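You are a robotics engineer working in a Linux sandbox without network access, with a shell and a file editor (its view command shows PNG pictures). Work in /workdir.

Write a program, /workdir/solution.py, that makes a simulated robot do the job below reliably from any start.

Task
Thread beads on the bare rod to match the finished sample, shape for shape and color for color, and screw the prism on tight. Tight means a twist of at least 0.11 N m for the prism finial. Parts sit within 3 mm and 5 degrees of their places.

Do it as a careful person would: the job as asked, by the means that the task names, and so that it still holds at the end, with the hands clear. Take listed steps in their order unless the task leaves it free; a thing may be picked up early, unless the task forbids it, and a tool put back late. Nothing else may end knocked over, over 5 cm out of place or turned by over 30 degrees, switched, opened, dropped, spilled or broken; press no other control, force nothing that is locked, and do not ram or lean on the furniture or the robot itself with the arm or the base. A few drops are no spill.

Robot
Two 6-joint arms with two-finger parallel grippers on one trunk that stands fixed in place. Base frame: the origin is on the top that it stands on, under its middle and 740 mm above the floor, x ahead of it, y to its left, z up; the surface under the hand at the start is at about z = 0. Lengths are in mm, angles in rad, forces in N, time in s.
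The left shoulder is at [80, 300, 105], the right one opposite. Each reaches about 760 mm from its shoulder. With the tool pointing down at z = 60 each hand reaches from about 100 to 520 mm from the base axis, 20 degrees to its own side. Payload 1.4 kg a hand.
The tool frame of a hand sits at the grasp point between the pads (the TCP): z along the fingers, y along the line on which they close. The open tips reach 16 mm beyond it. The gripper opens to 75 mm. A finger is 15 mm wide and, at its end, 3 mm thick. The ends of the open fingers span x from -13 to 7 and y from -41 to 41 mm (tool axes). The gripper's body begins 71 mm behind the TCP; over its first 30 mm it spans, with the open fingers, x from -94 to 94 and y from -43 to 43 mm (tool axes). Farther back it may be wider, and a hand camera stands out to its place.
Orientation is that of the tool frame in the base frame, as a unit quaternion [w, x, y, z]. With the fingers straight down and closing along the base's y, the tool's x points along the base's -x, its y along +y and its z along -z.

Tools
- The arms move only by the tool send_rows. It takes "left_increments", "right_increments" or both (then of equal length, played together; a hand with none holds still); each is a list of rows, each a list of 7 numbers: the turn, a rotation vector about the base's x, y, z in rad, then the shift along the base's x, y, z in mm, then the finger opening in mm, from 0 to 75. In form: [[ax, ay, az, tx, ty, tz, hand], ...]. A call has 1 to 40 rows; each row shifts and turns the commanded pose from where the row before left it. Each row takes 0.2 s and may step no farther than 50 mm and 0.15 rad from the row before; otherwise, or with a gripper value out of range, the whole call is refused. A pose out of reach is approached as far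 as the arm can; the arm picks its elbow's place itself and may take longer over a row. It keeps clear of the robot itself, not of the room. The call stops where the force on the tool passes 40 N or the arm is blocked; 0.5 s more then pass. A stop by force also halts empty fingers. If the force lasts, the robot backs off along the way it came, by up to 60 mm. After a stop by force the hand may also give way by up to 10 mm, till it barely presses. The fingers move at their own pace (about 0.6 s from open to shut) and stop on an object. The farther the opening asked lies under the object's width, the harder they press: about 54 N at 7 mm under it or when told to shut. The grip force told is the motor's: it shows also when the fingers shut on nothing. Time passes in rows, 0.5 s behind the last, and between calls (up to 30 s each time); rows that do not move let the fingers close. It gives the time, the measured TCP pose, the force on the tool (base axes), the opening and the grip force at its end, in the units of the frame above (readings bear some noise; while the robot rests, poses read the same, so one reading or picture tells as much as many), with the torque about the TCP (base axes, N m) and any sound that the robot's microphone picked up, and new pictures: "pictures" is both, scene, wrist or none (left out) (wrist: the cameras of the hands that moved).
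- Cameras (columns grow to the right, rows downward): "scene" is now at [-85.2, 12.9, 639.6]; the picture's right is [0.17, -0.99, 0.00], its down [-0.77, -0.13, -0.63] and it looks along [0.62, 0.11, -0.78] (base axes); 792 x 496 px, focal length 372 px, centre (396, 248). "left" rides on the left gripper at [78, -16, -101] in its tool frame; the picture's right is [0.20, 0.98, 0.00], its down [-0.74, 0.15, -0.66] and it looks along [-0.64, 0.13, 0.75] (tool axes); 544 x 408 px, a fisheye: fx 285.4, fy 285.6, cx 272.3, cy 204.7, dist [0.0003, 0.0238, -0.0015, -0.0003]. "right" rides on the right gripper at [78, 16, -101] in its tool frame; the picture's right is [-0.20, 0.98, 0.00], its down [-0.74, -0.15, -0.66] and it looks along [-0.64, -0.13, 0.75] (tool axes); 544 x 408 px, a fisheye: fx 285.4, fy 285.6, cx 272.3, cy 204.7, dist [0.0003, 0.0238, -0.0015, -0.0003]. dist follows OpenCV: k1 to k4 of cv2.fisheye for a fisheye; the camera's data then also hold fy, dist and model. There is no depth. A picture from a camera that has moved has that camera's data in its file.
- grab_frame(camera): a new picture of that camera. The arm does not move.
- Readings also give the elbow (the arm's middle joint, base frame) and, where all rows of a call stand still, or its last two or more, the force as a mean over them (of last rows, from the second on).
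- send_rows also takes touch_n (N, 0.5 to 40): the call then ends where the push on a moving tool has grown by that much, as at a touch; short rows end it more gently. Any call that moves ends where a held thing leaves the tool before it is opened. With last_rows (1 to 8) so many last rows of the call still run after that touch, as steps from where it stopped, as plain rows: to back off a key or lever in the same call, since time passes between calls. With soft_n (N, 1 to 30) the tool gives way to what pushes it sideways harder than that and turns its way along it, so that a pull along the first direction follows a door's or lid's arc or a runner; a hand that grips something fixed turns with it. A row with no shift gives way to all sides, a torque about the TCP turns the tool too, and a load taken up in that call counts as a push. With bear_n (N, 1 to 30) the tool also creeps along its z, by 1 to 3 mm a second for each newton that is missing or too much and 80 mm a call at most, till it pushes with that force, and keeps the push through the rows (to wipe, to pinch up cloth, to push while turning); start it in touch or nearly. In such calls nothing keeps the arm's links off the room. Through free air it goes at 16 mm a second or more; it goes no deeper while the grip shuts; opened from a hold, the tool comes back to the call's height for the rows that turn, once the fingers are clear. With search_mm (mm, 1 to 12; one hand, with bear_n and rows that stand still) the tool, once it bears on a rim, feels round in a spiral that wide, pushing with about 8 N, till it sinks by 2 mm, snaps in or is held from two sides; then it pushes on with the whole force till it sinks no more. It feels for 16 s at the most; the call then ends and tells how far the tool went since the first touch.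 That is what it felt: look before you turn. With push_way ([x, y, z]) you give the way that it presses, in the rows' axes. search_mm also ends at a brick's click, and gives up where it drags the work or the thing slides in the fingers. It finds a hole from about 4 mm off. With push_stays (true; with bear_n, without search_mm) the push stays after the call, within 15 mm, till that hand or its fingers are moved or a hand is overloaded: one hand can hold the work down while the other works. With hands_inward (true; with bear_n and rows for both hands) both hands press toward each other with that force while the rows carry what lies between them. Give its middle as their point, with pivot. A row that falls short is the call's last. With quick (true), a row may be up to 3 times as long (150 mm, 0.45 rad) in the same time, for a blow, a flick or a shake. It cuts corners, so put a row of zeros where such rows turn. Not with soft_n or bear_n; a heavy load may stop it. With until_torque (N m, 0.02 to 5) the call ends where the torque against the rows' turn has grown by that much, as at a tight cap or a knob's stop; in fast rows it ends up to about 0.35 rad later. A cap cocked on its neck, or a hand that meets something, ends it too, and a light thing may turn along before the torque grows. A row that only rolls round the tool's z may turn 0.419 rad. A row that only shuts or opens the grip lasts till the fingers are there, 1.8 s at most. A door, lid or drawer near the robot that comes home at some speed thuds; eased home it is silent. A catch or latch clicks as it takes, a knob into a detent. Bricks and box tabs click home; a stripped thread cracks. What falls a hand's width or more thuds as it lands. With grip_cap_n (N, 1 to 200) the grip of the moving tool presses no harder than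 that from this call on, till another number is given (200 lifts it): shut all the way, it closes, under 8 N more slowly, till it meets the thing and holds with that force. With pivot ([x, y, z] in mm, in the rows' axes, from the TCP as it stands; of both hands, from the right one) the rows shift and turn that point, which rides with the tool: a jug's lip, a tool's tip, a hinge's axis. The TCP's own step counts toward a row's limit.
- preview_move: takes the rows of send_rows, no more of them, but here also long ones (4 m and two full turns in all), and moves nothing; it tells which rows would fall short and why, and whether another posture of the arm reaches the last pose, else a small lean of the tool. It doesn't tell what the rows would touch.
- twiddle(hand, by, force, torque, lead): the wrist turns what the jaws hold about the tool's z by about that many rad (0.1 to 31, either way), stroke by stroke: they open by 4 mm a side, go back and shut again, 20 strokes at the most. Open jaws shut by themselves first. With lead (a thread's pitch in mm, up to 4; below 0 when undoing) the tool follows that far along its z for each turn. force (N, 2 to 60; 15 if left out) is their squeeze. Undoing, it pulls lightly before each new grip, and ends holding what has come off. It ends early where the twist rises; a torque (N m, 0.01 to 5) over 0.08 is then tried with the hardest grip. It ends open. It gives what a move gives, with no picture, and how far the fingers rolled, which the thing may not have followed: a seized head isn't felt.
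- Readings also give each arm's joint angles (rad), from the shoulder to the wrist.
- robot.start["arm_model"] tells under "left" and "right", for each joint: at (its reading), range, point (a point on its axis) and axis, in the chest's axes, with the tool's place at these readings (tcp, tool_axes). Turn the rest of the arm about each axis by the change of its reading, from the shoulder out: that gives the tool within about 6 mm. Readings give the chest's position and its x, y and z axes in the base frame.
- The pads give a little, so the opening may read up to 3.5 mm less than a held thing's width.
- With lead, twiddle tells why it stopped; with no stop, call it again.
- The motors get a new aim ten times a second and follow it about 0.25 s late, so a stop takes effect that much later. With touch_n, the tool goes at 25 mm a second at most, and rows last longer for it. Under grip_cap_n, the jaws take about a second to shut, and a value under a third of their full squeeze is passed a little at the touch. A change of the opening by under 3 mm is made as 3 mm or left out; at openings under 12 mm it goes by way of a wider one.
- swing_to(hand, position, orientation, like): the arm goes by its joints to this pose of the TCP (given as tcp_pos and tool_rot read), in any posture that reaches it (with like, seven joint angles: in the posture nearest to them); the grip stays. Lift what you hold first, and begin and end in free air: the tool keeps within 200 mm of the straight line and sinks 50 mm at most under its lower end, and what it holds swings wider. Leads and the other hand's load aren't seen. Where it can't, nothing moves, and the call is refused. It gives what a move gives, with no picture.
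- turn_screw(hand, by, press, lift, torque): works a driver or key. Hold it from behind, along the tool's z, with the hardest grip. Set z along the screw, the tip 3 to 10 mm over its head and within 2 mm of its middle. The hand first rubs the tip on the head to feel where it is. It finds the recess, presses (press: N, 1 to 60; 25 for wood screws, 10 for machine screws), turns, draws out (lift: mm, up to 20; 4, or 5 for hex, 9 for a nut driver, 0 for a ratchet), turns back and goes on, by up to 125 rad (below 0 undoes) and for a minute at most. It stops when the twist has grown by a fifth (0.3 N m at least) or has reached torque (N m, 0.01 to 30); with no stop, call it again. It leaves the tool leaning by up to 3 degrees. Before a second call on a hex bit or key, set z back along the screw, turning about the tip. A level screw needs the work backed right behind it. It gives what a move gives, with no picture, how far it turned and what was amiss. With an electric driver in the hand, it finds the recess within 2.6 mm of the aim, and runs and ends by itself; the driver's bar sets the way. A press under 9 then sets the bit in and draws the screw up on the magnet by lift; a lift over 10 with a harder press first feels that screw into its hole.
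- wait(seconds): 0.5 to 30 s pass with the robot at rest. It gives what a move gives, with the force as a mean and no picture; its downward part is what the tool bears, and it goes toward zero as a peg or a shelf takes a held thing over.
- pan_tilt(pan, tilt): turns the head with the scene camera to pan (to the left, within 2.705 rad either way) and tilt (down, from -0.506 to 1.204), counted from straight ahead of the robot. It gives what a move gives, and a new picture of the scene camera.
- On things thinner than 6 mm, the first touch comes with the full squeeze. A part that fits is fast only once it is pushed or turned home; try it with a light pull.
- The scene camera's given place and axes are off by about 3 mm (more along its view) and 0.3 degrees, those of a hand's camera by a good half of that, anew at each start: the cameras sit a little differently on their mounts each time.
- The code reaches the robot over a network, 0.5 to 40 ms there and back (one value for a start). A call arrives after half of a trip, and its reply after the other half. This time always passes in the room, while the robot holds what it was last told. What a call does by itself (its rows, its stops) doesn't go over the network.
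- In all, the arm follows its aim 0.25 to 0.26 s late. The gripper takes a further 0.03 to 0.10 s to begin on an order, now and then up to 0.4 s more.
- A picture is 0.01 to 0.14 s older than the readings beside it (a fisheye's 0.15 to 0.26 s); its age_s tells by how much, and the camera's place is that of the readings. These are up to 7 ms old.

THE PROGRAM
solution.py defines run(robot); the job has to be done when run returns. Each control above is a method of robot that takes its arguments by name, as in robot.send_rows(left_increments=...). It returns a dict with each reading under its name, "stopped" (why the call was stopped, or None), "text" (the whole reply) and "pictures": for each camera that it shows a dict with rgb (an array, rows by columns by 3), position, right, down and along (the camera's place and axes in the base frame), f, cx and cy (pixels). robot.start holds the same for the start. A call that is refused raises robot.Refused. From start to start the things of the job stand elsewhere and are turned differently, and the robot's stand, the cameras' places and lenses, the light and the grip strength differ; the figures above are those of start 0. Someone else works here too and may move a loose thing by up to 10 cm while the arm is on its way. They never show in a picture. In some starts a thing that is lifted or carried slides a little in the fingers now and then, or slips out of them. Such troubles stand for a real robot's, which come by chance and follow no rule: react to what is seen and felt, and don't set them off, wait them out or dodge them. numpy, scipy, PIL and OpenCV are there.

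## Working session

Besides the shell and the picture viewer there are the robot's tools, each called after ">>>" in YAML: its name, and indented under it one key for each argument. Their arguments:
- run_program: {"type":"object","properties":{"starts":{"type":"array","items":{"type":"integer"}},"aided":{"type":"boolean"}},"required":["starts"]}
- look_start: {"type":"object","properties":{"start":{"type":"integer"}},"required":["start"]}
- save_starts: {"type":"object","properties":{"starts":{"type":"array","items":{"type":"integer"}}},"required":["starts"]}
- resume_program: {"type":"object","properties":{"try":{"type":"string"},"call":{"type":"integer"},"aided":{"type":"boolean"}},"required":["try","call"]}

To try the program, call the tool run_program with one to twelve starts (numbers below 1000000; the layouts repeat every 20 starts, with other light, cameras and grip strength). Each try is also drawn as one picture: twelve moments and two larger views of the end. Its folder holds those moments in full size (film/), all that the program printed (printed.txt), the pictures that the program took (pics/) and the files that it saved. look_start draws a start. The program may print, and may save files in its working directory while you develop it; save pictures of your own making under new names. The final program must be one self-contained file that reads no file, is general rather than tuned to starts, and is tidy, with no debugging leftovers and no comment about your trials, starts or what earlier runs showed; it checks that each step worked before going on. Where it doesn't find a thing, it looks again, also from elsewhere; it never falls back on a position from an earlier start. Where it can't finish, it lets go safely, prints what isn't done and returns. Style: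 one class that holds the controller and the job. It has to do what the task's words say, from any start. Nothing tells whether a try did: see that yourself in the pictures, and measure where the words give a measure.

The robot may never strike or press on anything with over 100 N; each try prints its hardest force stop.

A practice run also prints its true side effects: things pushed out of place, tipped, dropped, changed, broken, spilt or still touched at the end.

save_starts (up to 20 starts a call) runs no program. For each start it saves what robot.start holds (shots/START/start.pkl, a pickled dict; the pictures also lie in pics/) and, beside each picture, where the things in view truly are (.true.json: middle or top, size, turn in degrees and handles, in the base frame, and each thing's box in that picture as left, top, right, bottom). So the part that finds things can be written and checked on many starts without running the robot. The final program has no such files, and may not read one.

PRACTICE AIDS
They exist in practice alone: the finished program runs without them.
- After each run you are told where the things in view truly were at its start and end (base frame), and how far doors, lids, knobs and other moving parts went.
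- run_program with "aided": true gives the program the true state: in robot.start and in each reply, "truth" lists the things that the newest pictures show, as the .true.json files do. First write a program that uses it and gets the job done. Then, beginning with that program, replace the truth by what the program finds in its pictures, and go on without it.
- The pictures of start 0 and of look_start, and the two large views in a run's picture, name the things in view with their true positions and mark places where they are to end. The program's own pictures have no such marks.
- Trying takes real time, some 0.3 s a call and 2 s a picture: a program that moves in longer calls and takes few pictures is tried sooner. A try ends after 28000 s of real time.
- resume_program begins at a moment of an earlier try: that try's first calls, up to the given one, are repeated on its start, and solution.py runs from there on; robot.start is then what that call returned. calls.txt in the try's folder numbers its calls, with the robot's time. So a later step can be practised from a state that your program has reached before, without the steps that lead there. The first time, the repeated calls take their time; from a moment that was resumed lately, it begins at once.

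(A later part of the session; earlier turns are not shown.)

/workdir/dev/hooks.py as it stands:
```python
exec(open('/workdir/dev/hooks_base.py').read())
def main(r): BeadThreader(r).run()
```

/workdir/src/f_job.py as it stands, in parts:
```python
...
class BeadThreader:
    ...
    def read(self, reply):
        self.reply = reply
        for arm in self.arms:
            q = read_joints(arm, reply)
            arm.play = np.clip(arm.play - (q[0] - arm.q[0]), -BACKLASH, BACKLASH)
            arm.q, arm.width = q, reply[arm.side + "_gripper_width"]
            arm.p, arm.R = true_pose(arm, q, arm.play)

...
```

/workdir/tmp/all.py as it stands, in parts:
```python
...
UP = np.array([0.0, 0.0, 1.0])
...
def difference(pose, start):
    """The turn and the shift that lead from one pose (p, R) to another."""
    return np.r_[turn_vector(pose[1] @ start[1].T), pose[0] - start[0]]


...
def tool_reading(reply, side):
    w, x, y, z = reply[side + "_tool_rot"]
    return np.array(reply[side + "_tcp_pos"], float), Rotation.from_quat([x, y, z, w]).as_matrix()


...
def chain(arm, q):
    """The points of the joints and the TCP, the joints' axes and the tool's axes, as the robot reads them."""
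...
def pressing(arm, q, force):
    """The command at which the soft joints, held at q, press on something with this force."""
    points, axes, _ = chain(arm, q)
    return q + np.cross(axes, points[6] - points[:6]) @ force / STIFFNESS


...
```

```bash
cd /workdir && python3 - <<'E'
import pickle,numpy as np
np.set_printoptions(precision=2,suppress=True,linewidth=200)
L=pickle.load(open('runs/049_start129/log.pkl','rb'))
for i in range(668,694):
    n,k,o=L[i]
    rows=k.get('left_increments')
    s=''
    if rows is not None:
        r=np.array(rows); s=f"L n={len(r)} sum={r[:,:6].sum(0)} first={r[0]}"
    print(i+1,n,s,'| tcp',o.get('left_tcp_pos'),'F',o.get('left_force'),'q',np.array(o.get('left_joint angles',[0])), o.get('stopped'))
    for t in o.get('truth') or []:
        if 'stone' in t['name'] or 'jade' in t['name'] or 'barrel amber' in t['name'] or 'foot' in t['name']: print('     ',t['name'],t['centre'])
E
cat runs/049_start129/printed.txt; ls runs/049_start129 | head -20
```

```text
669 send_rows  | tcp [327.2, 396.3, 440.2] F [0.3, -0.6, 0.0] q [-0.34 -0.61  0.    1.63  0.61  1.57 -0.01] None
      marble foot [330.0, 19.0, 132.0]
      flat moonstone bead [330.0, 19.0, 172.0]
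      barrel jade bead [330.0, 19.0, 152.0]
      flat moonstone bead [330.0, 19.0, 84.0]
670 wait  | tcp [327.2, 396.3, 440.2] F [0.2, 0.9, 0.0] q [-0.34 -0.61  0.    1.63  0.61  1.57 -0.01] None
      marble foot [330.0, 19.0, 132.0]
      flat moonstone bead [330.0, 19.0, 172.0]
      barrel jade bead [330.0, 19.0, 152.0]
      flat moonstone bead [330.0, 19.0, 84.0]
671 grab_frame  | tcp None F None q [0] None
      marble foot [330.0, 19.0, 132.0]
      flat moonstone bead [330.0, 19.0, 172.0]
      barrel jade bead [330.0, 19.0, 152.0]
      flat moonstone bead [330.0, 19.0, 84.0]
672 send_rows L n=16 sum=[   0.17    0.52   -1.21  -38.54 -331.73 -331.7 ] first=[-0.    0.02 -0.03  7.08 -5.61 -4.92 60.  ] | tcp [289.1, 65.7, 111.3] F [0.5, -0.5, -0.5] q [ 0.78 -0.42  0.    2.46  0.15  1.52 -0.08] None
      marble foot [330.0, 19.0, 132.0]
      flat moonstone bead [330.0, 19.0, 172.0]
      barrel jade bead [330.0, 19.0, 152.0]
      flat moonstone bead [330.0, 19.0, 84.0]
      barrel amber bead [273.0, 139.0, 13.0]
      round jade bead [354.0, -118.0, 14.0]
673 send_rows L n=12 sum=[ -0.     0.     0.    16.61 -20.35 -46.15] first=[-0.   -0.01  0.01  2.45  0.63  2.43 60.  ] | tcp [305.4, 46.2, 63.6] F [-0.7, 0.7, -1.0] q [ 0.79 -0.21  0.    2.54 -0.13  1.53 -0.07] None
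      marble foot [330.0, 19.0, 132.0]
      flat moonstone bead [330.0, 19.0, 172.0]
      barrel jade bead [330.0, 19.0, 152.0]
      flat moonstone bead [330.0, 19.0, 84.0]
      barrel amber bead [273.0, 139.0, 13.0]
      round jade bead [354.0, -118.0, 14.0]
674 send_rows L n=1 sum=[ 0.    0.   -0.   -0.97 -1.33 -1.84] first=[ 0.    0.   -0.   -0.97 -1.33 -1.84 60.  ] | tcp [304.1, 43.4, 62.4] F [0.1, 1.2, 0.2] q [ 0.8  -0.21  0.    2.54 -0.14  1.53 -0.07] None
      marble foot [330.0, 19.0, 132.0]
      flat moonstone bead [330.0, 19.0, 172.0]
      barrel jade bead [330.0, 19.0, 152.0]
      flat moonstone bead [330.0, 19.0, 84.0]
      barrel amber bead [273.0, 139.0, 13.0]
      round jade bead [354.0, -118.0, 14.0]
675 send_rows L n=20 sum=[   0.48    0.47    0.01 -107.61  111.12 -116.15] first=[ 0.    0.    0.   -0.73  0.7  -9.27 60.  ] | tcp [295.4, 47.4, 42.4] F [0.0, -0.9, 21.2] q [ 0.8  -0.17  0.    2.56 -0.14  1.52 -0.06] None
      marble foot [330.0, 19.0, 132.0]
      flat moonstone bead [330.0, 19.0, 172.0]
      barrel jade bead [330.0, 19.0, 152.0]
      flat moonstone bead [330.0, 19.0, 84.0]
      barrel amber bead [273.0, 139.0, 13.0]
      round jade bead [354.0, -118.0, 14.0]
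676 send_rows L n=23 sum=[-0.   -0.   -0.   -1.6  -1.38 -2.49] first=[  0.1    0.09   0.   -21.    21.46 -22.78  60.  ] | tcp [295.3, 47.2, 42.4] F [0.4, -0.6, 22.4] q [ 0.8  -0.17  0.    2.57 -0.15  1.52 -0.06] None
      marble foot [330.0, 19.0, 132.0]
      flat moonstone bead [330.0, 19.0, 172.0]
      barrel jade bead [330.0, 19.0, 152.0]
      flat moonstone bead [330.0, 19.0, 84.0]
      barrel amber bead [273.0, 139.0, 13.0]
      round jade bead [354.0, -118.0, 14.0]
677 send_rows L n=12 sum=[-0.02 -0.04  0.   -9.28 16.4  62.52] first=[-0.   -0.    0.   -1.17 -0.36 -0.76 60.  ] | tcp [295.3, 47.2, 42.4] F [0.2, -1.0, 22.8] q [ 0.8  -0.17  0.    2.57 -0.15  1.52 -0.06] None
      marble foot [330.0, 19.0, 132.0]
      flat moonstone bead [330.0, 19.0, 172.0]
      barrel jade bead [330.0, 19.0, 152.0]
      flat moonstone bead [330.0, 19.0, 84.0]
      barrel amber bead [273.0, 139.0, 13.0]
      round jade bead [354.0, -118.0, 14.0]
678 send_rows L n=6 sum=[-0.02 -0.04  0.   -8.5  17.04 63.79] first=[-0.   -0.   -0.   -0.81  0.2   4.22 60.  ] | tcp [295.3, 47.2, 42.4] F [-0.4, 0.0, 22.3] q [ 0.8  -0.17  0.    2.57 -0.15  1.52 -0.06] None
      marble foot [330.0, 19.0, 132.0]
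      flat moonstone bead [330.0, 19.0, 172.0]
      barrel jade bead [330.0, 19.0, 152.0]
      flat moonstone bead [330.0, 19.0, 84.0]
      barrel amber bead [273.0, 139.0, 13.0]
      round jade bead [354.0, -118.0, 14.0]
679 send_rows L n=6 sum=[-0.02 -0.04  0.   -8.11 17.36 64.42] first=[-0.   -0.   -0.   -0.42  0.52  4.85 60.  ] | tcp [295.3, 47.2, 42.4] F [0.2, 0.0, 22.2] q [ 0.8  -0.17  0.    2.57 -0.15  1.52 -0.06] None
      marble foot [330.0, 19.0, 132.0]
      flat moonstone bead [330.0, 19.0, 172.0]
      barrel jade bead [330.0, 19.0, 152.0]
      flat moonstone bead [330.0, 19.0, 84.0]
      barrel amber bead [273.0, 139.0, 13.0]
      round jade bead [354.0, -118.0, 14.0]
680 send_rows L n=6 sum=[-0.02 -0.04  0.   -7.92 17.52 64.74] first=[-0.   -0.   -0.   -0.23  0.68  5.17 60.  ] | tcp [295.3, 47.2, 42.4] F [1.2, -0.5, 22.2] q [ 0.8  -0.17  0.    2.57 -0.15  1.52 -0.06] None
      marble foot [330.0, 19.0, 132.0]
      flat moonstone bead [330.0, 19.0, 172.0]
      barrel jade bead [330.0, 19.0, 152.0]
      flat moonstone bead [330.0, 19.0, 84.0]
      barrel amber bead [273.0, 139.0, 13.0]
      round jade bead [354.0, -118.0, 14.0]
681 send_rows L n=6 sum=[-0.02 -0.04  0.   -7.82 17.6  64.89] first=[-0.   -0.   -0.   -0.13  0.76  5.33 60.  ] | tcp [295.3, 47.2, 42.4] F [0.1, -0.2, 22.6] q [ 0.8  -0.17  0.    2.57 -0.15  1.52 -0.06] None
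      marble foot [330.0, 19.0, 132.0]
      flat moonstone bead [330.0, 19.0, 172.0]
      barrel jade bead [330.0, 19.0, 152.0]
      flat moonstone bead [330.0, 19.0, 84.0]
      barrel amber bead [273.0, 139.0, 13.0]
      round jade bead [354.0, -118.0, 14.0]
682 send_rows L n=6 sum=[-0.02 -0.04  0.   -7.77 17.64 64.97] first=[-0.   -0.   -0.   -0.08  0.8   5.41 60.  ] | tcp [295.3, 47.2, 42.4] F [-0.5, -0.3, 22.4] q [ 0.8  -0.17  0.    2.57 -0.15  1.52 -0.06] None
      marble foot [330.0, 19.0, 132.0]
      flat moonstone bead [330.0, 19.0, 172.0]
      barrel jade bead [330.0, 19.0, 152.0]
      flat moonstone bead [330.0, 19.0, 84.0]
      barrel amber bead [273.0, 139.0, 13.0]
      round jade bead [354.0, -118.0, 14.0]
683 send_rows L n=23 sum=[-0.    0.   -0.   -0.01 -0.12 -0.08] first=[  0.1    0.1    0.   -21.95  23.21 -23.01  60.  ] | tcp [295.3, 47.2, 42.4] F [0.0, -0.8, 22.5] q [ 0.8  -0.17  0.    2.57 -0.15  1.52 -0.06] None
      marble foot [330.0, 19.0, 132.0]
      flat moonstone bead [330.0, 19.0, 172.0]
      barrel jade bead [330.0, 19.0, 152.0]
      flat moonstone bead [330.0, 19.0, 84.0]
      barrel amber bead [273.0, 139.0, 13.0]
      round jade bead [354.0, -118.0, 14.0]
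684 send_rows L n=12 sum=[-0.02 -0.04  0.   -7.77 17.64 64.97] first=[-0.   -0.    0.    0.34  0.88  1.69 60.  ] | tcp [295.3, 47.2, 42.4] F [0.3, -0.8, 22.8] q [ 0.8  -0.17  0.    2.57 -0.15  1.52 -0.06] None
      marble foot [330.0, 19.0, 132.0]
      flat moonstone bead [330.0, 19.0, 172.0]
      barrel jade bead [330.0, 19.0, 152.0]
      flat moonstone bead [330.0, 19.0, 84.0]
      barrel amber bead [273.0, 139.0, 13.0]
      round jade bead [354.0, -118.0, 14.0]
685 send_rows L n=18 sum=[ -0.15  -0.55   1.23  30.65 349.73 396.85] first=[-0.01 -0.01  0.02  6.73  3.25  6.06 60.  ] | tcp [236.1, 496.2, 343.3] F [0.5, -0.9, -1.0] q [-1.15 -0.28  0.    1.32  1.36  0.94 -0.55] None
      marble foot [330.0, 19.0, 132.0]
      flat moonstone bead [330.0, 19.0, 172.0]
      barrel jade bead [330.0, 19.0, 152.0]
      flat moonstone bead [330.0, 19.0, 84.0]
686 send_rows L n=10 sum=[  0.23  -0.54  -0.03  89.86 -99.26  95.97] first=[ 0.02 -0.   -0.    4.3  -1.65  1.37 60.  ] | tcp [323.5, 398.4, 439.3] F [0.0, -0.2, 1.1] q [-0.36 -0.62  0.    1.64  0.61  1.56 -0.  ] None
      marble foot [330.0, 19.0, 132.0]
      flat moonstone bead [330.0, 19.0, 172.0]
      barrel jade bead [330.0, 19.0, 152.0]
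      flat moonstone bead [330.0, 19.0, 84.0]
687 wait  | tcp [323.5, 397.9, 439.2] F [0.9, 0.7, 0.3] q [-0.36 -0.62  0.    1.64  0.61  1.56  0.  ] None
      marble foot [330.0, 19.0, 132.0]
      flat moonstone bead [330.0, 19.0, 172.0]
      barrel jade bead [330.0, 19.0, 152.0]
      flat moonstone bead [330.0, 19.0, 84.0]
688 grab_frame  | tcp None F None q [0] None
      marble foot [330.0, 19.0, 132.0]
      flat moonstone bead [330.0, 19.0, 172.0]
      barrel jade bead [330.0, 19.0, 152.0]
      flat moonstone bead [330.0, 19.0, 84.0]
689 send_rows L n=20 sum=[   0.27    0.79   -1.98   12.81 -316.28 -337.84] first=[ 0.01  0.03 -0.02  3.01 -1.91 -4.9  60.  ] | tcp [339.9, 81.9, 106.1] F [-0.6, -0.2, 0.5] q [ 0.37  0.08  0.    1.95  0.79  0.69 -1.25] None
      marble foot [330.0, 19.0, 132.0]
      flat moonstone bead [330.0, 19.0, 172.0]
      barrel jade bead [330.0, 19.0, 152.0]
      flat moonstone bead [330.0, 19.0, 84.0]
      barrel amber bead [280.0, 183.0, 13.0]
      round jade bead [354.0, -118.0, 14.0]
690 send_rows L n=12 sum=[ -0.    -0.     0.    -4.55 -27.05 -45.21] first=[-0.   -0.02  0.01  2.33  0.74  3.16 60.  ] | tcp [333.4, 53.9, 61.2] F [0.1, 0.1, 1.0] q [ 0.46  0.14  0.    2.09  0.51  0.72 -1.12] None
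      marble foot [330.0, 19.0, 132.0]
      flat moonstone bead [330.0, 19.0, 172.0]
      barrel jade bead [330.0, 19.0, 152.0]
      flat moonstone bead [330.0, 19.0, 84.0]
      barrel amber bead [280.0, 183.0, 13.0]
      round jade bead [354.0, -118.0, 14.0]
691 send_rows L n=1 sum=[ 0.    0.   -0.    0.07 -0.   -3.99] first=[ 0.    0.   -0.    0.07 -0.   -3.99 60.  ] | tcp [333.2, 54.2, 56.5] F [0.4, -0.1, -0.4] q [ 0.46  0.15  0.    2.1   0.49  0.72 -1.12] None
      marble foot [330.0, 19.0, 132.0]
      flat moonstone bead [330.0, 19.0, 172.0]
      barrel jade bead [330.0, 19.0, 152.0]
      flat moonstone bead [330.0, 19.0, 84.0]
      barrel amber bead [280.0, 183.0, 13.0]
      round jade bead [354.0, -118.0, 14.0]
692 send_rows L n=20 sum=[  0.37   0.23   0.05 -53.33  66.12 -86.42] first=[ 0.    0.   -0.   -0.07  0.01 -8.03 60.  ] | tcp [327.1, 57.3, 39.4] F [0.5, -0.1, 24.7] q [ 0.46  0.18  0.    2.12  0.48  0.72 -1.12] None
      marble foot [330.0, 19.0, 132.0]
      flat moonstone bead [330.0, 19.0, 172.0]
      barrel jade bead [330.0, 19.0, 152.0]
      flat moonstone bead [330.0, 19.0, 84.0]
      barrel amber bead [280.0, 183.0, 13.0]
      round jade bead [354.0, -118.0, 14.0]
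693 send_rows  | tcp [327.2, 57.4, 39.4] F [-0.3, 0.4, 23.9] q [ 0.46  0.18  0.    2.12  0.48  0.72 -1.12] None
      marble foot [330.0, 19.0, 132.0]
      flat moonstone bead [330.0, 19.0, 172.0]
      barrel jade bead [330.0, 19.0, 152.0]
      flat moonstone bead [330.0, 19.0, 84.0]
      barrel amber bead [280.0, 183.0, 13.0]
      round jade bead [354.0, -118.0, 14.0]
694 send_rows  | tcp [327.2, 57.4, 39.4] F [0.2, 0.5, 23.6] q [ 0.46  0.18  0.    2.12  0.48  0.72 -1.12] None
      marble foot [330.0, 19.0, 132.0]
      flat moonstone bead [330.0, 19.0, 172.0]
      barrel jade bead [330.0, 19.0, 152.0]
      flat moonstone bead [330.0, 19.0, 84.0]
      barrel amber bead [280.0, 183.0, 13.0]
      round jade bead [354.0, -118.0, 14.0]
The sample, from the bottom: flat black, round violet, flat white, faceted blue, cube amber, barrel green, flat white, round pink, cube blue, faceted violet.
A setback: the left arm found no free way.
Done: the beads match the sample and the prism is screwed on tight.
calls.txt
film
film.png
log.pkl
out.txt
pics
printed.txt
solution.py
st
```

```bash
cd /workdir && grep -n "def pressing" -A12 src/*.py; grep -n "def hover_over" -A14 src/g_*.py; grep -n "def over_table" -A22 src/g_*.py; grep -n "def clearance" -B2 -A30 src/c_*.py; grep -n "def slack" -A8 src/*.py
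```

```text
src/a_geometry.py:206:def pressing(arm, q, force):
src/a_geometry.py-207-    """The command at which the soft joints, held at q, press on something with this force."""
src/a_geometry.py-208-    points, axes, _ = chain(arm, q)
src/a_geometry.py-209-    return q + np.cross(axes, points[6] - points[:6]) @ force / STIFFNESS
src/a_geometry.py-210-
src/a_geometry.py-211-
src/a_geometry.py-212-def read_joints(arm, reply):
src/a_geometry.py-213-    """The joint readings, sharpened by the finer reading of the TCP."""
src/a_geometry.py-214-    q = arm.signs * (np.array(reply[arm.side + "_joint angles"])[READINGS] - UPRIGHT_READING)
src/a_geometry.py-215-    points, axes, _ = chain(arm, q)
src/a_geometry.py-216-    J = np.cross(axes, points[6] - points[:6])
src/a_geometry.py-217-    return q + J @ np.linalg.solve(J.T @ J + 250 ** 2 * np.eye(3), tool_reading(reply, arm.side)[0] - points[6])
src/a_geometry.py-218-
197:    def hover_over(self, touch):
198-        """Brings the fingertips to rest just over the place where they are to work."""
199-        touch.arm.opening = float(touch.opening)
200-        self.travel(touch.arm, touch.above)
201-        self.glide(touch.arm, touch.p + 8 * UP, touch.R, 10)
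202-        self.settle(touch.arm, touch.p + 8 * UP, touch.R, 1.5, 3)
203-
204-    def push_out(self, thing):
205-        """Pushes a thing with the fingertips from a place where no hand can grip it."""
206-        push = self.plan_push(thing)
207-        if push is None:
208-            raise RuntimeError(f"no hand can get at {name_of(thing)}")
209-        self.park(self.other(push.arm))
210-        self.hover_over(push)
211-        self.forget(thing)
73:    def over_table(self, arm, p, R, room, opening):
74-        """For tool poses at the table: the postures above them, and their merit (-inf where the way is barred)."""
75-        q = solve(arm, *raised(p, R, [[0], [LIFT / 2], [LIFT]]))
76-        free, gap = slack(arm, q).min(0), np.full(len(p), -1.0)
77-        gap[free > 0.01] = clearance(arm, q[:, free > 0.01], room, opening, tips_down=True).min(0)
78-        failures = sum(np.exp(-norm(q[2] - posture) / 0.7) for posture in arm.failed)
79-        return q[2], np.where(gap > 0, 10 * np.minimum(free, 0.15) + 1.5 * np.sqrt(np.clip(gap, 0, 18))
80-                              - 0.7 * np.abs(q[0, :, 4]) - 0.3 * np.abs(q[0, :, 5]) - 5 * failures, -np.inf)
81-
82-    def grasps(self, arm, thing, room):
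83-        """The ways in which an arm can take a thing, best first."""
84-        if lying(thing):
85-            step = {"prism": 180, "round": 30}.get(thing.shape, 90)
86-            headings = bearing(thing.R[:, 2]) + np.arange(0, 360, step) * DEG
87-            leans = np.arange(-45, 46, 7.5)
88-        else:
89-            sides = SHAPES[thing.shape].sides
90-            headings = bearing(thing.R[:, 0]) + (np.arange(sides) + 0.5) * 2 * np.pi / sides
91-            leans = np.array([-30, -15, 0, 15, 30, 34, 38, 42, 45, 47])
92-        offsets = [0, NUT_MIDDLE - 2] if thing.kind == "prism" else [0]
93-        heading, lean, offset = combinations(headings, leans * DEG, offsets)
94-        R = attitude(heading, lean)
95-        p = thing.p + np.outer(offset, thing.R[:, 2]) - R @ PAD
51-
52-
53:def clearance(arm, q, room, width=None, tips_down=False):
54-    """The least gap between the arm and the table, the room's blocks, the other arm and itself."""
55-    if q.size > 6 * 300:
56-        gaps = in_batches(lambda some: clearance(arm, some, room, width, tips_down), q.reshape(-1, 6), 200)
57-        return gaps.reshape(q.shape[:-1])
58-    balls = arm_balls(arm, q, arm.width if width is None else width)
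59-    moving, hand = balls[..., 2:, :], balls[..., len(LINK_BALLS):, :]
60-    above = balls[..., 2:len(LINK_BALLS) + len(HAND_BALLS) if tips_down else None, :]
61-    return np.min([(block_gaps(moving, room.blocks) - moving[..., 3]).min(-1), (above[..., 2] - above[..., 3]).min(-1),
62-                   ball_gaps(moving, room.balls).min(-1) - 8, ball_gaps(hand, balls[..., :6, :]).min(-1)], axis=0)
63-
64-
65-def joint_line(start, goal, step=12):
66-    return np.linspace(start, goal, 2 + int(norm((goal - start) * JOINT_LEVERS) / step))
67-
68-
69-def find_path(arm, goal, room, random):
70-    """Postures from the present one to the goal with free, straight lines between them; None if none are found."""
71-    ends = np.array([arm.q, goal])
72-    end_gaps, least_slack = clearance(arm, ends, room), min(0, *slack(arm, ends)) - 0.05
73-    if end_gaps[1] < -3 or slack(arm, goal) < -0.03:
74-        return None
75-
76-    def advance(a, b):
77-        q = joint_line(a, b)
78-        needed = np.minimum(MARGIN, (end_gaps - 3 + 0.12 * norm((q[:, None] - ends) * JOINT_LEVERS)).min(1))
79-        free = (clearance(arm, q, room) >= needed) & (slack(arm, q) > least_slack)
80-        return b if free.all() else q[max(0, np.argmin(free) - 2)]
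81-
82-    def grow(tree, target):
83-        branch = tree[np.argmin(norm(([branch[-1] for branch in tree] - target) * JOINT_LEVERS))]
src/a_geometry.py:199:def slack(arm, q):
src/a_geometry.py-200-    """How far the joints are from a limit, or the wrist from the first joint's axis; below 0 is out of reach."""
src/a_geometry.py-201-    pitch = np.cumsum(q[..., 1:4], -1)
src/a_geometry.py-202-    wrist = np.sin(pitch) @ LINKS[1:4, 2] + np.cos(pitch) @ LINKS[1:4, 0]
src/a_geometry.py-203-    return np.minimum(np.minimum(q - arm.low, arm.high - q).min(-1), (wrist - 70) / 200)
src/a_geometry.py-204-
src/a_geometry.py-205-
src/a_geometry.py-206-def pressing(arm, q, force):
src/a_geometry.py-207-    """The command at which the soft joints, held at q, press on something with this force."""
```

```bash
cd /workdir && sed -n 150,235p src/a_geometry.py; cat dev/load.py | head -40; cat dev/hooks_base.py; cat dev/hooks_hold.py; cat dev/mk.sh; ls runs/049_start129/st | tail -12
```

```text
    J = np.concatenate([np.cross(axes, tcp - points[..., :6, :]), 1000 * axes], -1)
    shares = (J @ np.linalg.solve(inverse(J) @ J + np.eye(6), inverse(wanted)))[..., 0]
    return shares / np.maximum(1, np.abs(shares).max(-1, keepdims=True) / MOST_SKEW)


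def deflection(arm, q):
    """How far the joints truly stand from their readings."""
    points, axes, R = chain(arm, q)
    return arm.errors[:6] + sag(arm.errors, points, axes, R) + skew(arm.errors, points, axes)


def true_chain(arm, q, play=0.0):
    points, _, R = chain(arm, q + deflection(arm, q) + np.multiply.outer(play, np.eye(6)[0]))
    return points, R


def true_pose(arm, q, play=0.0):
    points, R = true_chain(arm, q, play)
    return points[..., 6, :], R


def eye_pose(arm, q, play=0.0):
    p, R = true_pose(arm, q, play)
    return p + R @ (arm.eye + arm.errors[11:14]), R @ turn(arm.errors[14:17]) @ arm.eye_axes


def ideal_joints(arm, p, R):
    wrist = p - R @ LINKS[5] - arm.base
    swing = bearing(wrist)
    M = yawed(-swing) @ R
    pitch = np.arctan2(-M[..., 2, 2], M[..., 0, 2]) + np.pi / 2
    out = norm(wrist[..., :2]) - LINKS[0, 0] - LINKS[3, 2] * np.sin(pitch)
    up = wrist[..., 2] - LINKS[0, 2] - LINKS[3, 2] * np.cos(pitch)
    upper, fore = norm(LINKS[1:3])
    bend = np.arccos(np.clip((out ** 2 + up ** 2 - upper ** 2 - fore ** 2) / (2 * upper * fore), -1, 1))
    shoulder = np.arctan2(out, up) - np.arctan2(fore * np.sin(bend), upper + fore * np.cos(bend))
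    elbow = bend - np.arctan2(LINKS[2, 0], LINKS[2, 2])
    return np.stack([swing, shoulder, elbow, pitch - shoulder - elbow, -np.arcsin(np.clip(M[..., 1, 2], -1, 1)),
                     np.arctan2(M[..., 1, 0], M[..., 1, 1])], -1)


def solve(arm, p, R):
    """The readings at which the tool truly has this pose."""
    q = ideal = ideal_joints(arm, p, R)
    for gain in (1, 1, 0.6, 0.6, 0.6, 0.6):
        q = q + gain * (ideal - deflection(arm, q) - q)
    return q


def slack(arm, q):
    """How far the joints are from a limit, or the wrist from the first joint's axis; below 0 is out of reach."""
    pitch = np.cumsum(q[..., 1:4], -1)
    wrist = np.sin(pitch) @ LINKS[1:4, 2] + np.cos(pitch) @ LINKS[1:4, 0]
    return np.minimum(np.minimum(q - arm.low, arm.high - q).min(-1), (wrist - 70) / 200)


def pressing(arm, q, force):
    """The command at which the soft joints, held at q, press on something with this force."""
    points, axes, _ = chain(arm, q)
    return q + np.cross(axes, points[6] - points[:6]) @ force / STIFFNESS


def read_joints(arm, reply):
    """The joint readings, sharpened by the finer reading of the TCP."""
    q = arm.signs * (np.array(reply[arm.side + "_joint angles"])[READINGS] - UPRIGHT_READING)
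    points, axes, _ = chain(arm, q)
    J = np.cross(axes, points[6] - points[:6])
    return q + J @ np.linalg.solve(J.T @ J + 250 ** 2 * np.eye(3), tool_reading(reply, arm.side)[0] - points[6])


import glob,pickle,json,sys,time,os
_s=''.join(open(_f).read() for _f in sorted(glob.glob('/workdir/src/[a-y]_*.py'))); open('/workdir/tmp/all.py','w').write(_s); exec(compile(_s,'/workdir/tmp/all.py','exec'))
np.set_printoptions(precision=2,suppress=True,linewidth=190)
def readpic(path):
    j=json.load(open(path+'.json')); j['rgb']=cv2.imread(path+'.png')[...,::-1].copy(); return j
def truth_of(s):
    T=[]
    for c in('scene','left','right'):
        j=json.load(open(f'/workdir/shots/{s}/pics/000_{c}.true.json'))
        for t in (j if isinstance(j,list) else j['things']):
            if not any(t['name']==u['name'] and t['centre']==u['centre'] for u in T): T.append(t)
    return T
def to_bgr(view): return np.clip(view.image@np.linalg.inv(OPPONENT),0,255).astype(np.uint8)[...,::-1].copy()
def crop(view,p,half_mm=28,size=240,draw=(),text='',gain=1):
    c=project(view,p); h=half_mm*view.f[0]/norm(p-view.p); k=size/2/h
    im=cv2.warpAffine(to_bgr(view),np.float32([[k,0,size/2-k*c[0]],[0,k,size/2-k*c[1]]]),(size,size),flags=cv2.INTER_CUBIC)
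    im=np.clip(im*float(gain),0,255).astype(np.uint8)
    for i,V in enumerate(draw):
        for u in outline(view,V,40)[1]: cv2.circle(im,tuple(np.round((u-c)*k+size/2).astype(int).tolist()),1,[(0,255,255),(0,0,255),(0,255,0),(255,255,0)][i%4],-1)
    for i,l in enumerate(text.split('\n')): cv2.putText(im,l,(2,12+13*i),0,.4,(255,255,255),1)
    return im
def sheet(ims,cols,path='/workdir/tmp/m.png'):
    ims=list(ims); ims+=[0*ims[0]]*(-len(ims)%cols); cv2.imwrite(path,np.vstack([np.hstack(ims[i:i+cols]) for i in range(0,len(ims),cols)]))
exec(open('/workdir/dev/cal.py').read())
def cal_arm(s,h):
    a=make_arm(pickle.load(open(f'/workdir/shots/{s}/start.pkl','rb')),h); e=np.array(CAL[s,h]); e[:6]*=a.signs
    e[6:9]-=np.cross([e[9],e[10],0],[0,0,64]); a.errors=e; return a
def old_views(run,s):
    L=pickle.load(open(f'/workdir/runs/{run}/log.pkl','rb')); A={h:cal_arm(s,h) for h in('left','right')}
    files={h:sorted(glob.glob(f'/workdir/runs/{run}/pics/*_{h}.png')) for h in A}; idx={h:0 for h in A}; out={}
    for n,k,o in L:
        if 'left_tcp_pos' in o:
            for a in A.values():
                q=read_joints(a,o); a.play=np.clip(a.play-(q[0]-a.q[0]),-BACKLASH,BACKLASH); a.q=q
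        for h in (o.get('pictures') or {}):
            if h in A:
                f=files[h][idx[h]][:-4]; idx[h]+=1
                v=make_view(readpic(f)); v.p,v.R=eye_pose(A[h],A[h].q,A[h].play); v.tools={g:true_pose(A[g],A[g].q,A[g].play) for g in A}; out[os.path.basename(f)]=v
    return out
def plane(v,o,ex,ey,r,k=10,step=5,gain=1):
def _n(j): return f'[{j.robot.n}]'
_wrap('approach', after=lambda j, g: P(_n(j), 'APPROACH', name_of(g.load.thing), g.load.thing.p, 'tilt', round(np.arccos(min(1, abs(g.load.thing.R[2, 2]))) / DEG), g.arm.side, 'lean', round(g.load.lean / DEG), 'merit', round(g.merit, 1), 'relay' * (not g.load.tries)))
_wrap('settle', after=lambda j, r, arm, p, *a: P(_n(j), '  settle', arm.p - p))
_wrap('take', after=lambda j, r, g: P(_n(j), 'TAKEN width', g.arm.width, round(g.load.width, 1), g.arm.load.p))
_wrap('put_down', after=lambda j, r, a: P(_n(j), 'PUT', j.loose[-1].p))
_wrap('measure_rod', after=lambda j, r, views, tip: P(_n(j), '  rod', r, r - tip, [v.shift for v in views], 'm', _M[-len(views):]))
_wrap('measure_load', after=lambda j, r, arm, *a: P(_n(j), '  load', arm.load.p, (arm.R @ arm.load.R[:, 2]) / DEG * LEVEL, 'end', r, 'm', _M[-1]))
_wrap('enter', after=lambda j, r, arm, h, tip, d: P(_n(j), 'ENTER', r, arm.p - pose_on_rod(arm.load, h, tip, 0)[0], 'h', round(h / DEG)))
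_wrap('shows_on_rod', after=lambda j, r, v, piece: P(_n(j), '  SHOWS', r, _M[-1]))
_wrap('sight_prism', after=lambda j, r, arm, m: P(_n(j), '  nut', r, 'm', _M[-1]))
_wrap('turn_prism', before=lambda j, r: (P(_n(j), 'STROKES', r.arm.side, r.lean / DEG, r.headings / DEG)))
_wrap('hold_foot', after=lambda j, r, h: P(_n(j), 'HOLD', h.arm.side, h.opening, h.p - j.rod.p, h.R[:, 2] * 10, 'off', h.arm.p - h.p, j.reply[h.arm.side + '_force']))
_wrap('stroke', before=lambda j, *a: _dump(j, 'stroke', args=a))
_wrap('slip_on')
_wrap('twist', after=lambda j, r, arm, n=1: n > 1 and P(_n(j), '  twist', round(r, 3), round(bearing(arm.R[:, 2]) / DEG)))
for _f in ('thread', 'mount_next', 'travel', 'send', 'plan_grasp', 'overview', 'watch_from_side', 'screw', 'circle'): _wrap(_f)
_wrap('mount_next', after=lambda j, r: (P(_n(j), 'MOUNTED', len(j.stack)), _dump(j, 'mark')))
_M, _fit = [], fit
def fit(*a, **k):
    r = _fit(*a, **k); _M.append(round(float(r.match), 2)); del _M[:-5]; return r
def resumed(r, run, n, tag='mark'):
    d = pickle.load(open(f'/workdir/runs/{run}/st/{n:04d}_{tag}.pkl', 'rb')); j = BeadThreader.__new__(BeadThreader)
    j.__dict__.update(d['state']); j.robot = r; j.troubles = RuntimeError, r.Refused; j.extra = d.get('args'); r.n = n
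    L = pickle.load(open(f'/workdir/runs/{run}/log.pkl', 'rb'))[:n]; r.log = L
    for a in j.arms:
        if not hasattr(a, 'command'):
            s = pickle.load(open(f'/workdir/shots/{run.split("start")[1]}/start.pkl', 'rb')); p, R = tool_reading(s, a.side)
            for name, k, o in L:
                for row in k.get(a.side + '_increments', []): p, R = p + row[3:6], turn(row[:3]) @ R
                if a.side + '_increments' in k and (o['stopped'] or 'out of reach' in o['text']): p, R = tool_reading(o, a.side)
            a.command = p, R; a.lead = difference(a.command, a.aim); P(a.side, 'lead', a.lead * [57, 57, 57, 1, 1, 1])
    j.read(r.start)
    return j
_wrap('plan_push', after=lambda j, d, t: P(_n(j), 'PUSH', name_of(t), t.p, d and (d.arm.side, d.end, d.p, d.R[:, 1] * 10, d.R[:, 2] * 10, round(d.merit, 1))))
_wrap('push_out', after=lambda j, d, t: P(_n(j), 'PUSHED'))
exec(open('/workdir/dev/hooks_base.py').read())
def main(r):
    run, n, extra = open('/workdir/tmp/hold.txt').read().split()
    j = resumed(r, run, int(n), 'stroke'); plan, middles, idle = j.extra
    a = j.other(plan.arm); q = ideal_joints(a, *a.aim)
    P('q', a.q / DEG, 'cmd', q / DEG, 'limits', a.low / DEG, a.high / DEG, a.p, j.reply[a.side + '_force'])
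    ok = j.send(a, [q + pressing(a, a.q, -f * UP) - a.q for f in np.linspace(0, float(extra), 10)])
    P(ok, 'cmd', ideal_joints(a, *a.aim) / DEG, a.p, j.reply[a.side + '_force'], j.reply[a.side + '_wrist_torque'])
    j.look(a, plan.arm)
    def after(j, t, arm, n=1):
        if n > 1: P('   foot', r.T['marble foot'][0]['centre'], r.T['marble foot'][0]['yaw'], 'prism', r.T['prism finial'][0]['yaw'], a.p, j.reply[a.side + '_force'], j.reply[arm.side + '_force'])
    _wrap('twist', after=after)
    j.stroke(plan, middles, idle); P([round(float(t), 2) for t in j.twists[-9:]])
    j.look(a, plan.arm)
#!/bin/sh
# mk.sh dev | final
cd /workdir; cat src/[a-y]_*.py > solution.py
[ "$1" = final ] || cat dev/z_dev.py >> solution.py
python3 -m py_compile solution.py
0906_look.pkl
0906_stroke.pkl
0915_look.pkl
0915_stroke.pkl
0924_look.pkl
0924_stroke.pkl
0933_look.pkl
0935_stroke.pkl
0944_look.pkl
0947_stroke.pkl
0956_look.pkl
0956_stroke.pkl
```

```bash
cd /workdir && cat dev/z_dev.py
```

```text
import pickle, time, os, traceback, copy
np.set_printoptions(precision=1, suppress=True, linewidth=170)
_OUT = open('out.txt', 'a')
def P(*a): print(*a, file=_OUT, flush=True)
class _Robot:
    def __init__(s, r): s.r, s.start, s.Refused, s.n, s.log, s.T = r, r.start, r.Refused, 0, [], {}; s.keep(r.start)
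    def keep(s, o):
        seen = {}
        for t in o.get('truth') or []: seen.setdefault(t['name'], []).append(t)
        s.T.update(seen)
    def __getattr__(s, name):
        def call(**k):
            o = getattr(s.r, name)(**k); s.n += 1; s.keep(o)
            s.pics = {**s.__dict__.get('pics', {}), **(o.get('pictures') or {})}
            s.log.append((name, k, {a: (b if a != 'pictures' else list(b)) for a, b in o.items()}))
            ex = [l for l in o['text'].split('\n') if not l.startswith(('right_', 'left_', 'chest', 'head', 't:', 'left joints', 'right joints', 'taken', 'picture', 'waited', 'stops so far'))]
            if ex and name not in ('grab_frame', 'preview_move'): P(f'  [{s.n}] TEXT', ex)
            return o
        return call
def _state(j): return {k: v for k, v in j.__dict__.items() if k not in ('robot', 'reply', 'troubles')}
def _wrap(name, before=None, after=None):
    f = getattr(BeadThreader, name, None)
    if f is None: return
    def g(j, *a, **k):
        if before: before(j, *a)
        try: r = f(j, *a, **k)
        except RuntimeError as e:
            if not getattr(e, 'told', 0): e.told = 1; P(f'  [{j.robot.n}] !! {name}: {e}')
            raise
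        if after: after(j, r, *a)
        return r
    setattr(BeadThreader, name, g)
def _dump(j, tag, **extra):
    os.makedirs('st', exist_ok=True); pickle.dump(dict(state=_state(j), truth=j.robot.T, reply={k: v for k, v in j.reply.items() if k != 'pictures'}, **extra), open(f'st/{j.robot.n:04d}_{tag}.pkl', 'wb'))
def _looked(j, views, *c):
    _dump(j, 'look', views=[{k: v for k, v in vars(w).items() if k != 'image'} for w in views], png=[cv2.imencode('.png', j.robot.pics[w.camera.side]['rgb'])[1] for w in views])
_wrap('look', after=_looked)
def _surveyed(j, r, view):
    res = []
    for t in [j.rod, j.sample] + j.loose:
        for (k, dz), s in t.sights.items():
            if k == view.key: res.append(norm(unit(t.p + s.offset - view.p) @ view.R - s.way) * view.f[0])
    P(f'[{j.robot.n}] t={j.reply["t"]:.0f} survey {view.camera.side} eye {view.p.round()} n={len(res)} res {np.sort(res)[::-1][:3]} med {np.median(res) if res else 0:.2f} loose {len(j.loose)} former {len(j.former)}')
_wrap('survey', after=_surveyed)
def _studied(j, r):
    P('pattern', [(b.colour, b.shape, round(float(np.diff(sorted(list(b.scores.values()) + [0])[-2:])[0]), 2)) for b in j.pattern])
    P('loose', [(t.colour, t.shape, t.p.round().tolist()[:2], t.faith) for t in j.loose]); _dump(j, 'mark')
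_wrap('study', after=_studied)
exec(open('/workdir/dev/hooks.py').read())
def run(robot):
    r = _Robot(robot); t0 = time.time()
    try: main(r)
    except Exception: P(traceback.format_exc()); print(traceback.format_exc()[-600:])
    finally:
        pickle.dump(r.log, open('log.pkl', 'wb')); P('calls', r.n, 'real', round(time.time() - t0), 'cpu', round(time.process_time()))
```

```bash
cd /workdir && cat > tmp/est.py <<'E'
exec(open('/workdir/dev/load.py').read())
for d in sorted(glob.glob('runs/049_start*')):
    L=pickle.load(open(d+'/log.pkl','rb'))
    st=sorted(glob.glob(d+'/st/*_stroke.pkl'))
    if not st: continue
    D=pickle.load(open(st[0],'rb')); S=D['state']; rep=D['reply']
    a=max(S['arms'],key=lambda a:rep[a.side+'_force'][2])
    F=np.array(rep[a.side+'_force'])
    for f in (F[2]*UP,F):
        pts,_,R=chain(a,pressing(a,a.q,-f))
        print(d[-8:],a.side,F,'cmd-read',difference(a.command,tool_reading(rep,a.side)),'cmd-est',difference(a.command,(pts[6],R)))
# free-air force readings
import itertools
for d in sorted(glob.glob('runs/049_start*')):
    L=pickle.load(open(d+'/log.pkl','rb'))
    F=np.array([[o['left_force'][2],o['right_force'][2]] for n,k,o in L[:600] if 'left_force' in o])
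    print(d[-8:],np.percentile(F,[0,1,50,99,100]), sum('out of reach' in o['text'] for n,k,o in L), sum(bool(o.get('stopped')) for n,k,o in L), sum('leant on' in o['text'] for n,k,o in L))
E
python3 tmp/est.py
```

```text
art10019 left [-0.1  0.9 22.8] cmd-read [  0.48   0.38   0.02 -90.15 109.27 -96.15] cmd-est [ 0.04  0.04  0.01 -9.73  9.05 -3.58]
art10019 left [-0.1  0.9 22.8] cmd-read [  0.48   0.38   0.02 -90.15 109.27 -96.15] cmd-est [  0.06   0.04   0.01 -11.46  13.62  -5.  ]
tart1002 right [-0.2  0.6 21.7] cmd-read [  -0.35    0.44   -0.04 -105.5   -80.66  -82.44] cmd-est [ -0.04   0.08  -0.01 -18.55  -8.71  -4.75]
tart1002 right [-0.2  0.6 21.7] cmd-read [  -0.35    0.44   -0.04 -105.5   -80.66  -82.44] cmd-est [ -0.02   0.08  -0.01 -19.01  -6.22  -4.19]
start120 left [ 0.1  0.2 23.6] cmd-read [  0.3   -0.01  -0.03  -8.45  47.8  -58.92] cmd-est [ 0.02  0.    0.   -2.12  2.72 -2.77]
start120 left [ 0.1  0.2 23.6] cmd-read [  0.3   -0.01  -0.03  -8.45  47.8  -58.92] cmd-est [ 0.02  0.    0.   -1.82  3.32 -2.98]
art12017 left [-0.2  0.  22.9] cmd-read [   0.38    0.48    0.05 -108.8    80.72 -115.9 ] cmd-est [  0.03   0.04   0.01 -10.52   7.16  -3.64]
art12017 left [-0.2  0.  22.9] cmd-read [   0.38    0.48    0.05 -108.8    80.72 -115.9 ] cmd-est [  0.03   0.05   0.01 -11.84   7.17  -3.8 ]
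start123 right [-0.7  0.  23.1] cmd-read [ -0.3   -0.02   0.02  -8.42 -49.73 -48.04] cmd-est [-0.03  0.    0.01 -1.93 -4.04 -4.37]
start123 right [-0.7  0.  23.1] cmd-read [ -0.3   -0.02   0.02  -8.42 -49.73 -48.04] cmd-est [-0.03  0.02  0.01 -5.93 -5.17 -4.24]
start129 left [ 0.2  0.3 24. ] cmd-read [  0.35   0.2    0.04 -46.14  62.43 -73.59] cmd-est [ 0.02  0.01 -0.   -0.75  3.02 -3.53]
start129 left [ 0.2  0.3 24. ] cmd-read [  0.35   0.2    0.04 -46.14  62.43 -73.59] cmd-est [ 0.02  0.01 -0.    0.21  3.96 -3.84]
start130 right [-1.  -0.1 19.6] cmd-read [  -0.54    0.24   -0.05  -48.42 -101.51 -170.88] cmd-est [-0.02  0.02 -0.   -6.   -2.45 -5.71]
start130 right [-1.  -0.1 19.6] cmd-read [  -0.54    0.24   -0.05  -48.42 -101.51 -170.88] cmd-est [ -0.02   0.04   0.01 -13.63  -2.13  -5.92]
art13000 left [ 0.   0.8 23.7] cmd-read [  0.37   0.25   0.07 -59.46  70.37 -67.79] cmd-est [ 0.02  0.01  0.   -3.43  4.28 -2.14]
art13000 left [ 0.   0.8 23.7] cmd-read [  0.37   0.25   0.07 -59.46  70.37 -67.79] cmd-est [ 0.03  0.02  0.01 -4.65  6.79 -3.16]
start135 right [ 0.4 -0.6 22.2] cmd-read [ -0.4    0.41  -0.04 -98.53 -92.87 -85.9 ] cmd-est [ -0.05   0.07  -0.01 -16.84 -12.59  -4.4 ]
start135 right [ 0.4 -0.6 22.2] cmd-read [ -0.4    0.41  -0.04 -98.53 -92.87 -85.9 ] cmd-est [ -0.06   0.06  -0.02 -15.21 -14.84  -4.9 ]
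art20018 left [-0.3 -0.1 22.6] cmd-read [  0.41   0.37   0.04 -91.23  93.19 -82.15] cmd-est [  0.03   0.05   0.   -13.78   8.87  -3.2 ]
art20018 left [-0.3 -0.1 22.6] cmd-read [  0.41   0.37   0.04 -91.23  93.19 -82.15] cmd-est [  0.03   0.05  -0.   -15.39   8.8   -3.28]
tart8014 left [ 0.3 -0.9 23.5] cmd-read [  0.31   0.37   0.06 -85.48  62.11 -72.04] cmd-est [ 0.01  0.03  0.   -8.44  3.03 -2.92]
tart8014 left [ 0.3 -0.9 23.5] cmd-read [  0.31   0.37   0.06 -85.48  62.11 -72.04] cmd-est [ 0.    0.02 -0.   -5.55  0.12 -1.68]
art10019 [-3.   -1.98  0.    1.69  5.2 ] 0 0 0
tart1002 [-2.7 -1.9  0.1  1.7  2.4] 0 0 0
start120 [-2.8  -1.9   0.1  16.07 24.9 ] 0 0 0
art12017 [-3.1  -2.14 -0.1   1.67  2.8 ] 0 0 0
start123 [-2.2  -1.66 -0.1   1.5   2.  ] 0 1 0
start129 [-2.7  -1.74  0.1   1.5   2.2 ] 10 0 0
start130 [-2.5 -1.6  0.   1.6  4.5] 0 2 0
art13000 [-2.8  -1.8   0.1   1.95 24.  ] 0 0 0
start135 [-3.2 -1.9  0.1  1.6  2.2] 0 1 0
art20018 [-2.5  -1.97  0.1   2.07  4.7 ] 0 0 0
start218 [-2.6 -1.8  0.1  1.5  2.8] 0 2 0
tart8014 [-3.6  -1.9   0.    1.79  2.5 ] 0 0 0
```

```bash
cd /workdir && python3 - <<'E'
import pickle,glob,numpy as np
for d in sorted(glob.glob('runs/0[34][0-9]_*')):
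    try: L=pickle.load(open(d+'/log.pkl','rb'))
    except Exception: continue
    if 'start' not in d: continue
    for i,(n,k,o) in enumerate(L):
        if (o.get('stopped') and 'left the tool' not in o['text']) or 'out of reach' in o['text']:
            s='left' if 'left_increments' in k else 'right'
            nx=next((x[2] for x in L[i+1:] if s+'_force' in x[2]),{})
            print(d[5:],i+1,s,(o.get('stopped') or 'OOR')[:50],o[s+'_force'],nx.get(s+'_force'))
E
```

```text
032_start44 173 right OOR [-0.4, 0.2, -0.8] [-0.6, -0.1, -1.7]
032_start62 235 right stopped in row 1 (right hand): the force on the to [-0.9, -0.9, 1.3] [-0.7, -0.5, 0.8]
032_start62 236 right stopped in row 1 (right hand): the force on the to [-0.7, -0.5, 0.8] [-1.5, -0.7, 2.6]
032_start62 237 right stopped in row 1 (right hand): the force on the to [-1.5, -0.7, 2.6] [0.0, -0.2, -0.4]
043_start12017 950 left stopped in row 10 (left hand): the arm was blocked [-1.8, 0.6, 0.4] [0.1, 0.8, 3.5]
049_start129 675 left OOR [0.0, -0.9, 21.2] [0.4, -0.6, 22.4]
049_start129 676 left OOR [0.4, -0.6, 22.4] [0.2, -1.0, 22.8]
049_start129 677 left OOR [0.2, -1.0, 22.8] [-0.4, 0.0, 22.3]
049_start129 678 left OOR [-0.4, 0.0, 22.3] [0.2, 0.0, 22.2]
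049_start129 679 left OOR [0.2, 0.0, 22.2] [1.2, -0.5, 22.2]
049_start129 680 left OOR [1.2, -0.5, 22.2] [0.1, -0.2, 22.6]
049_start129 681 left OOR [0.1, -0.2, 22.6] [-0.5, -0.3, 22.4]
049_start129 682 left OOR [-0.5, -0.3, 22.4] [0.0, -0.8, 22.5]
049_start129 683 left OOR [0.0, -0.8, 22.5] [0.3, -0.8, 22.8]
049_start129 684 left OOR [0.3, -0.8, 22.8] [0.5, -0.9, -1.0]
049_start130 688 right stopped in row 20 (right hand): the arm was blocke [-2.0, -2.1, 3.2] [1.0, 1.5, 1.9]
```

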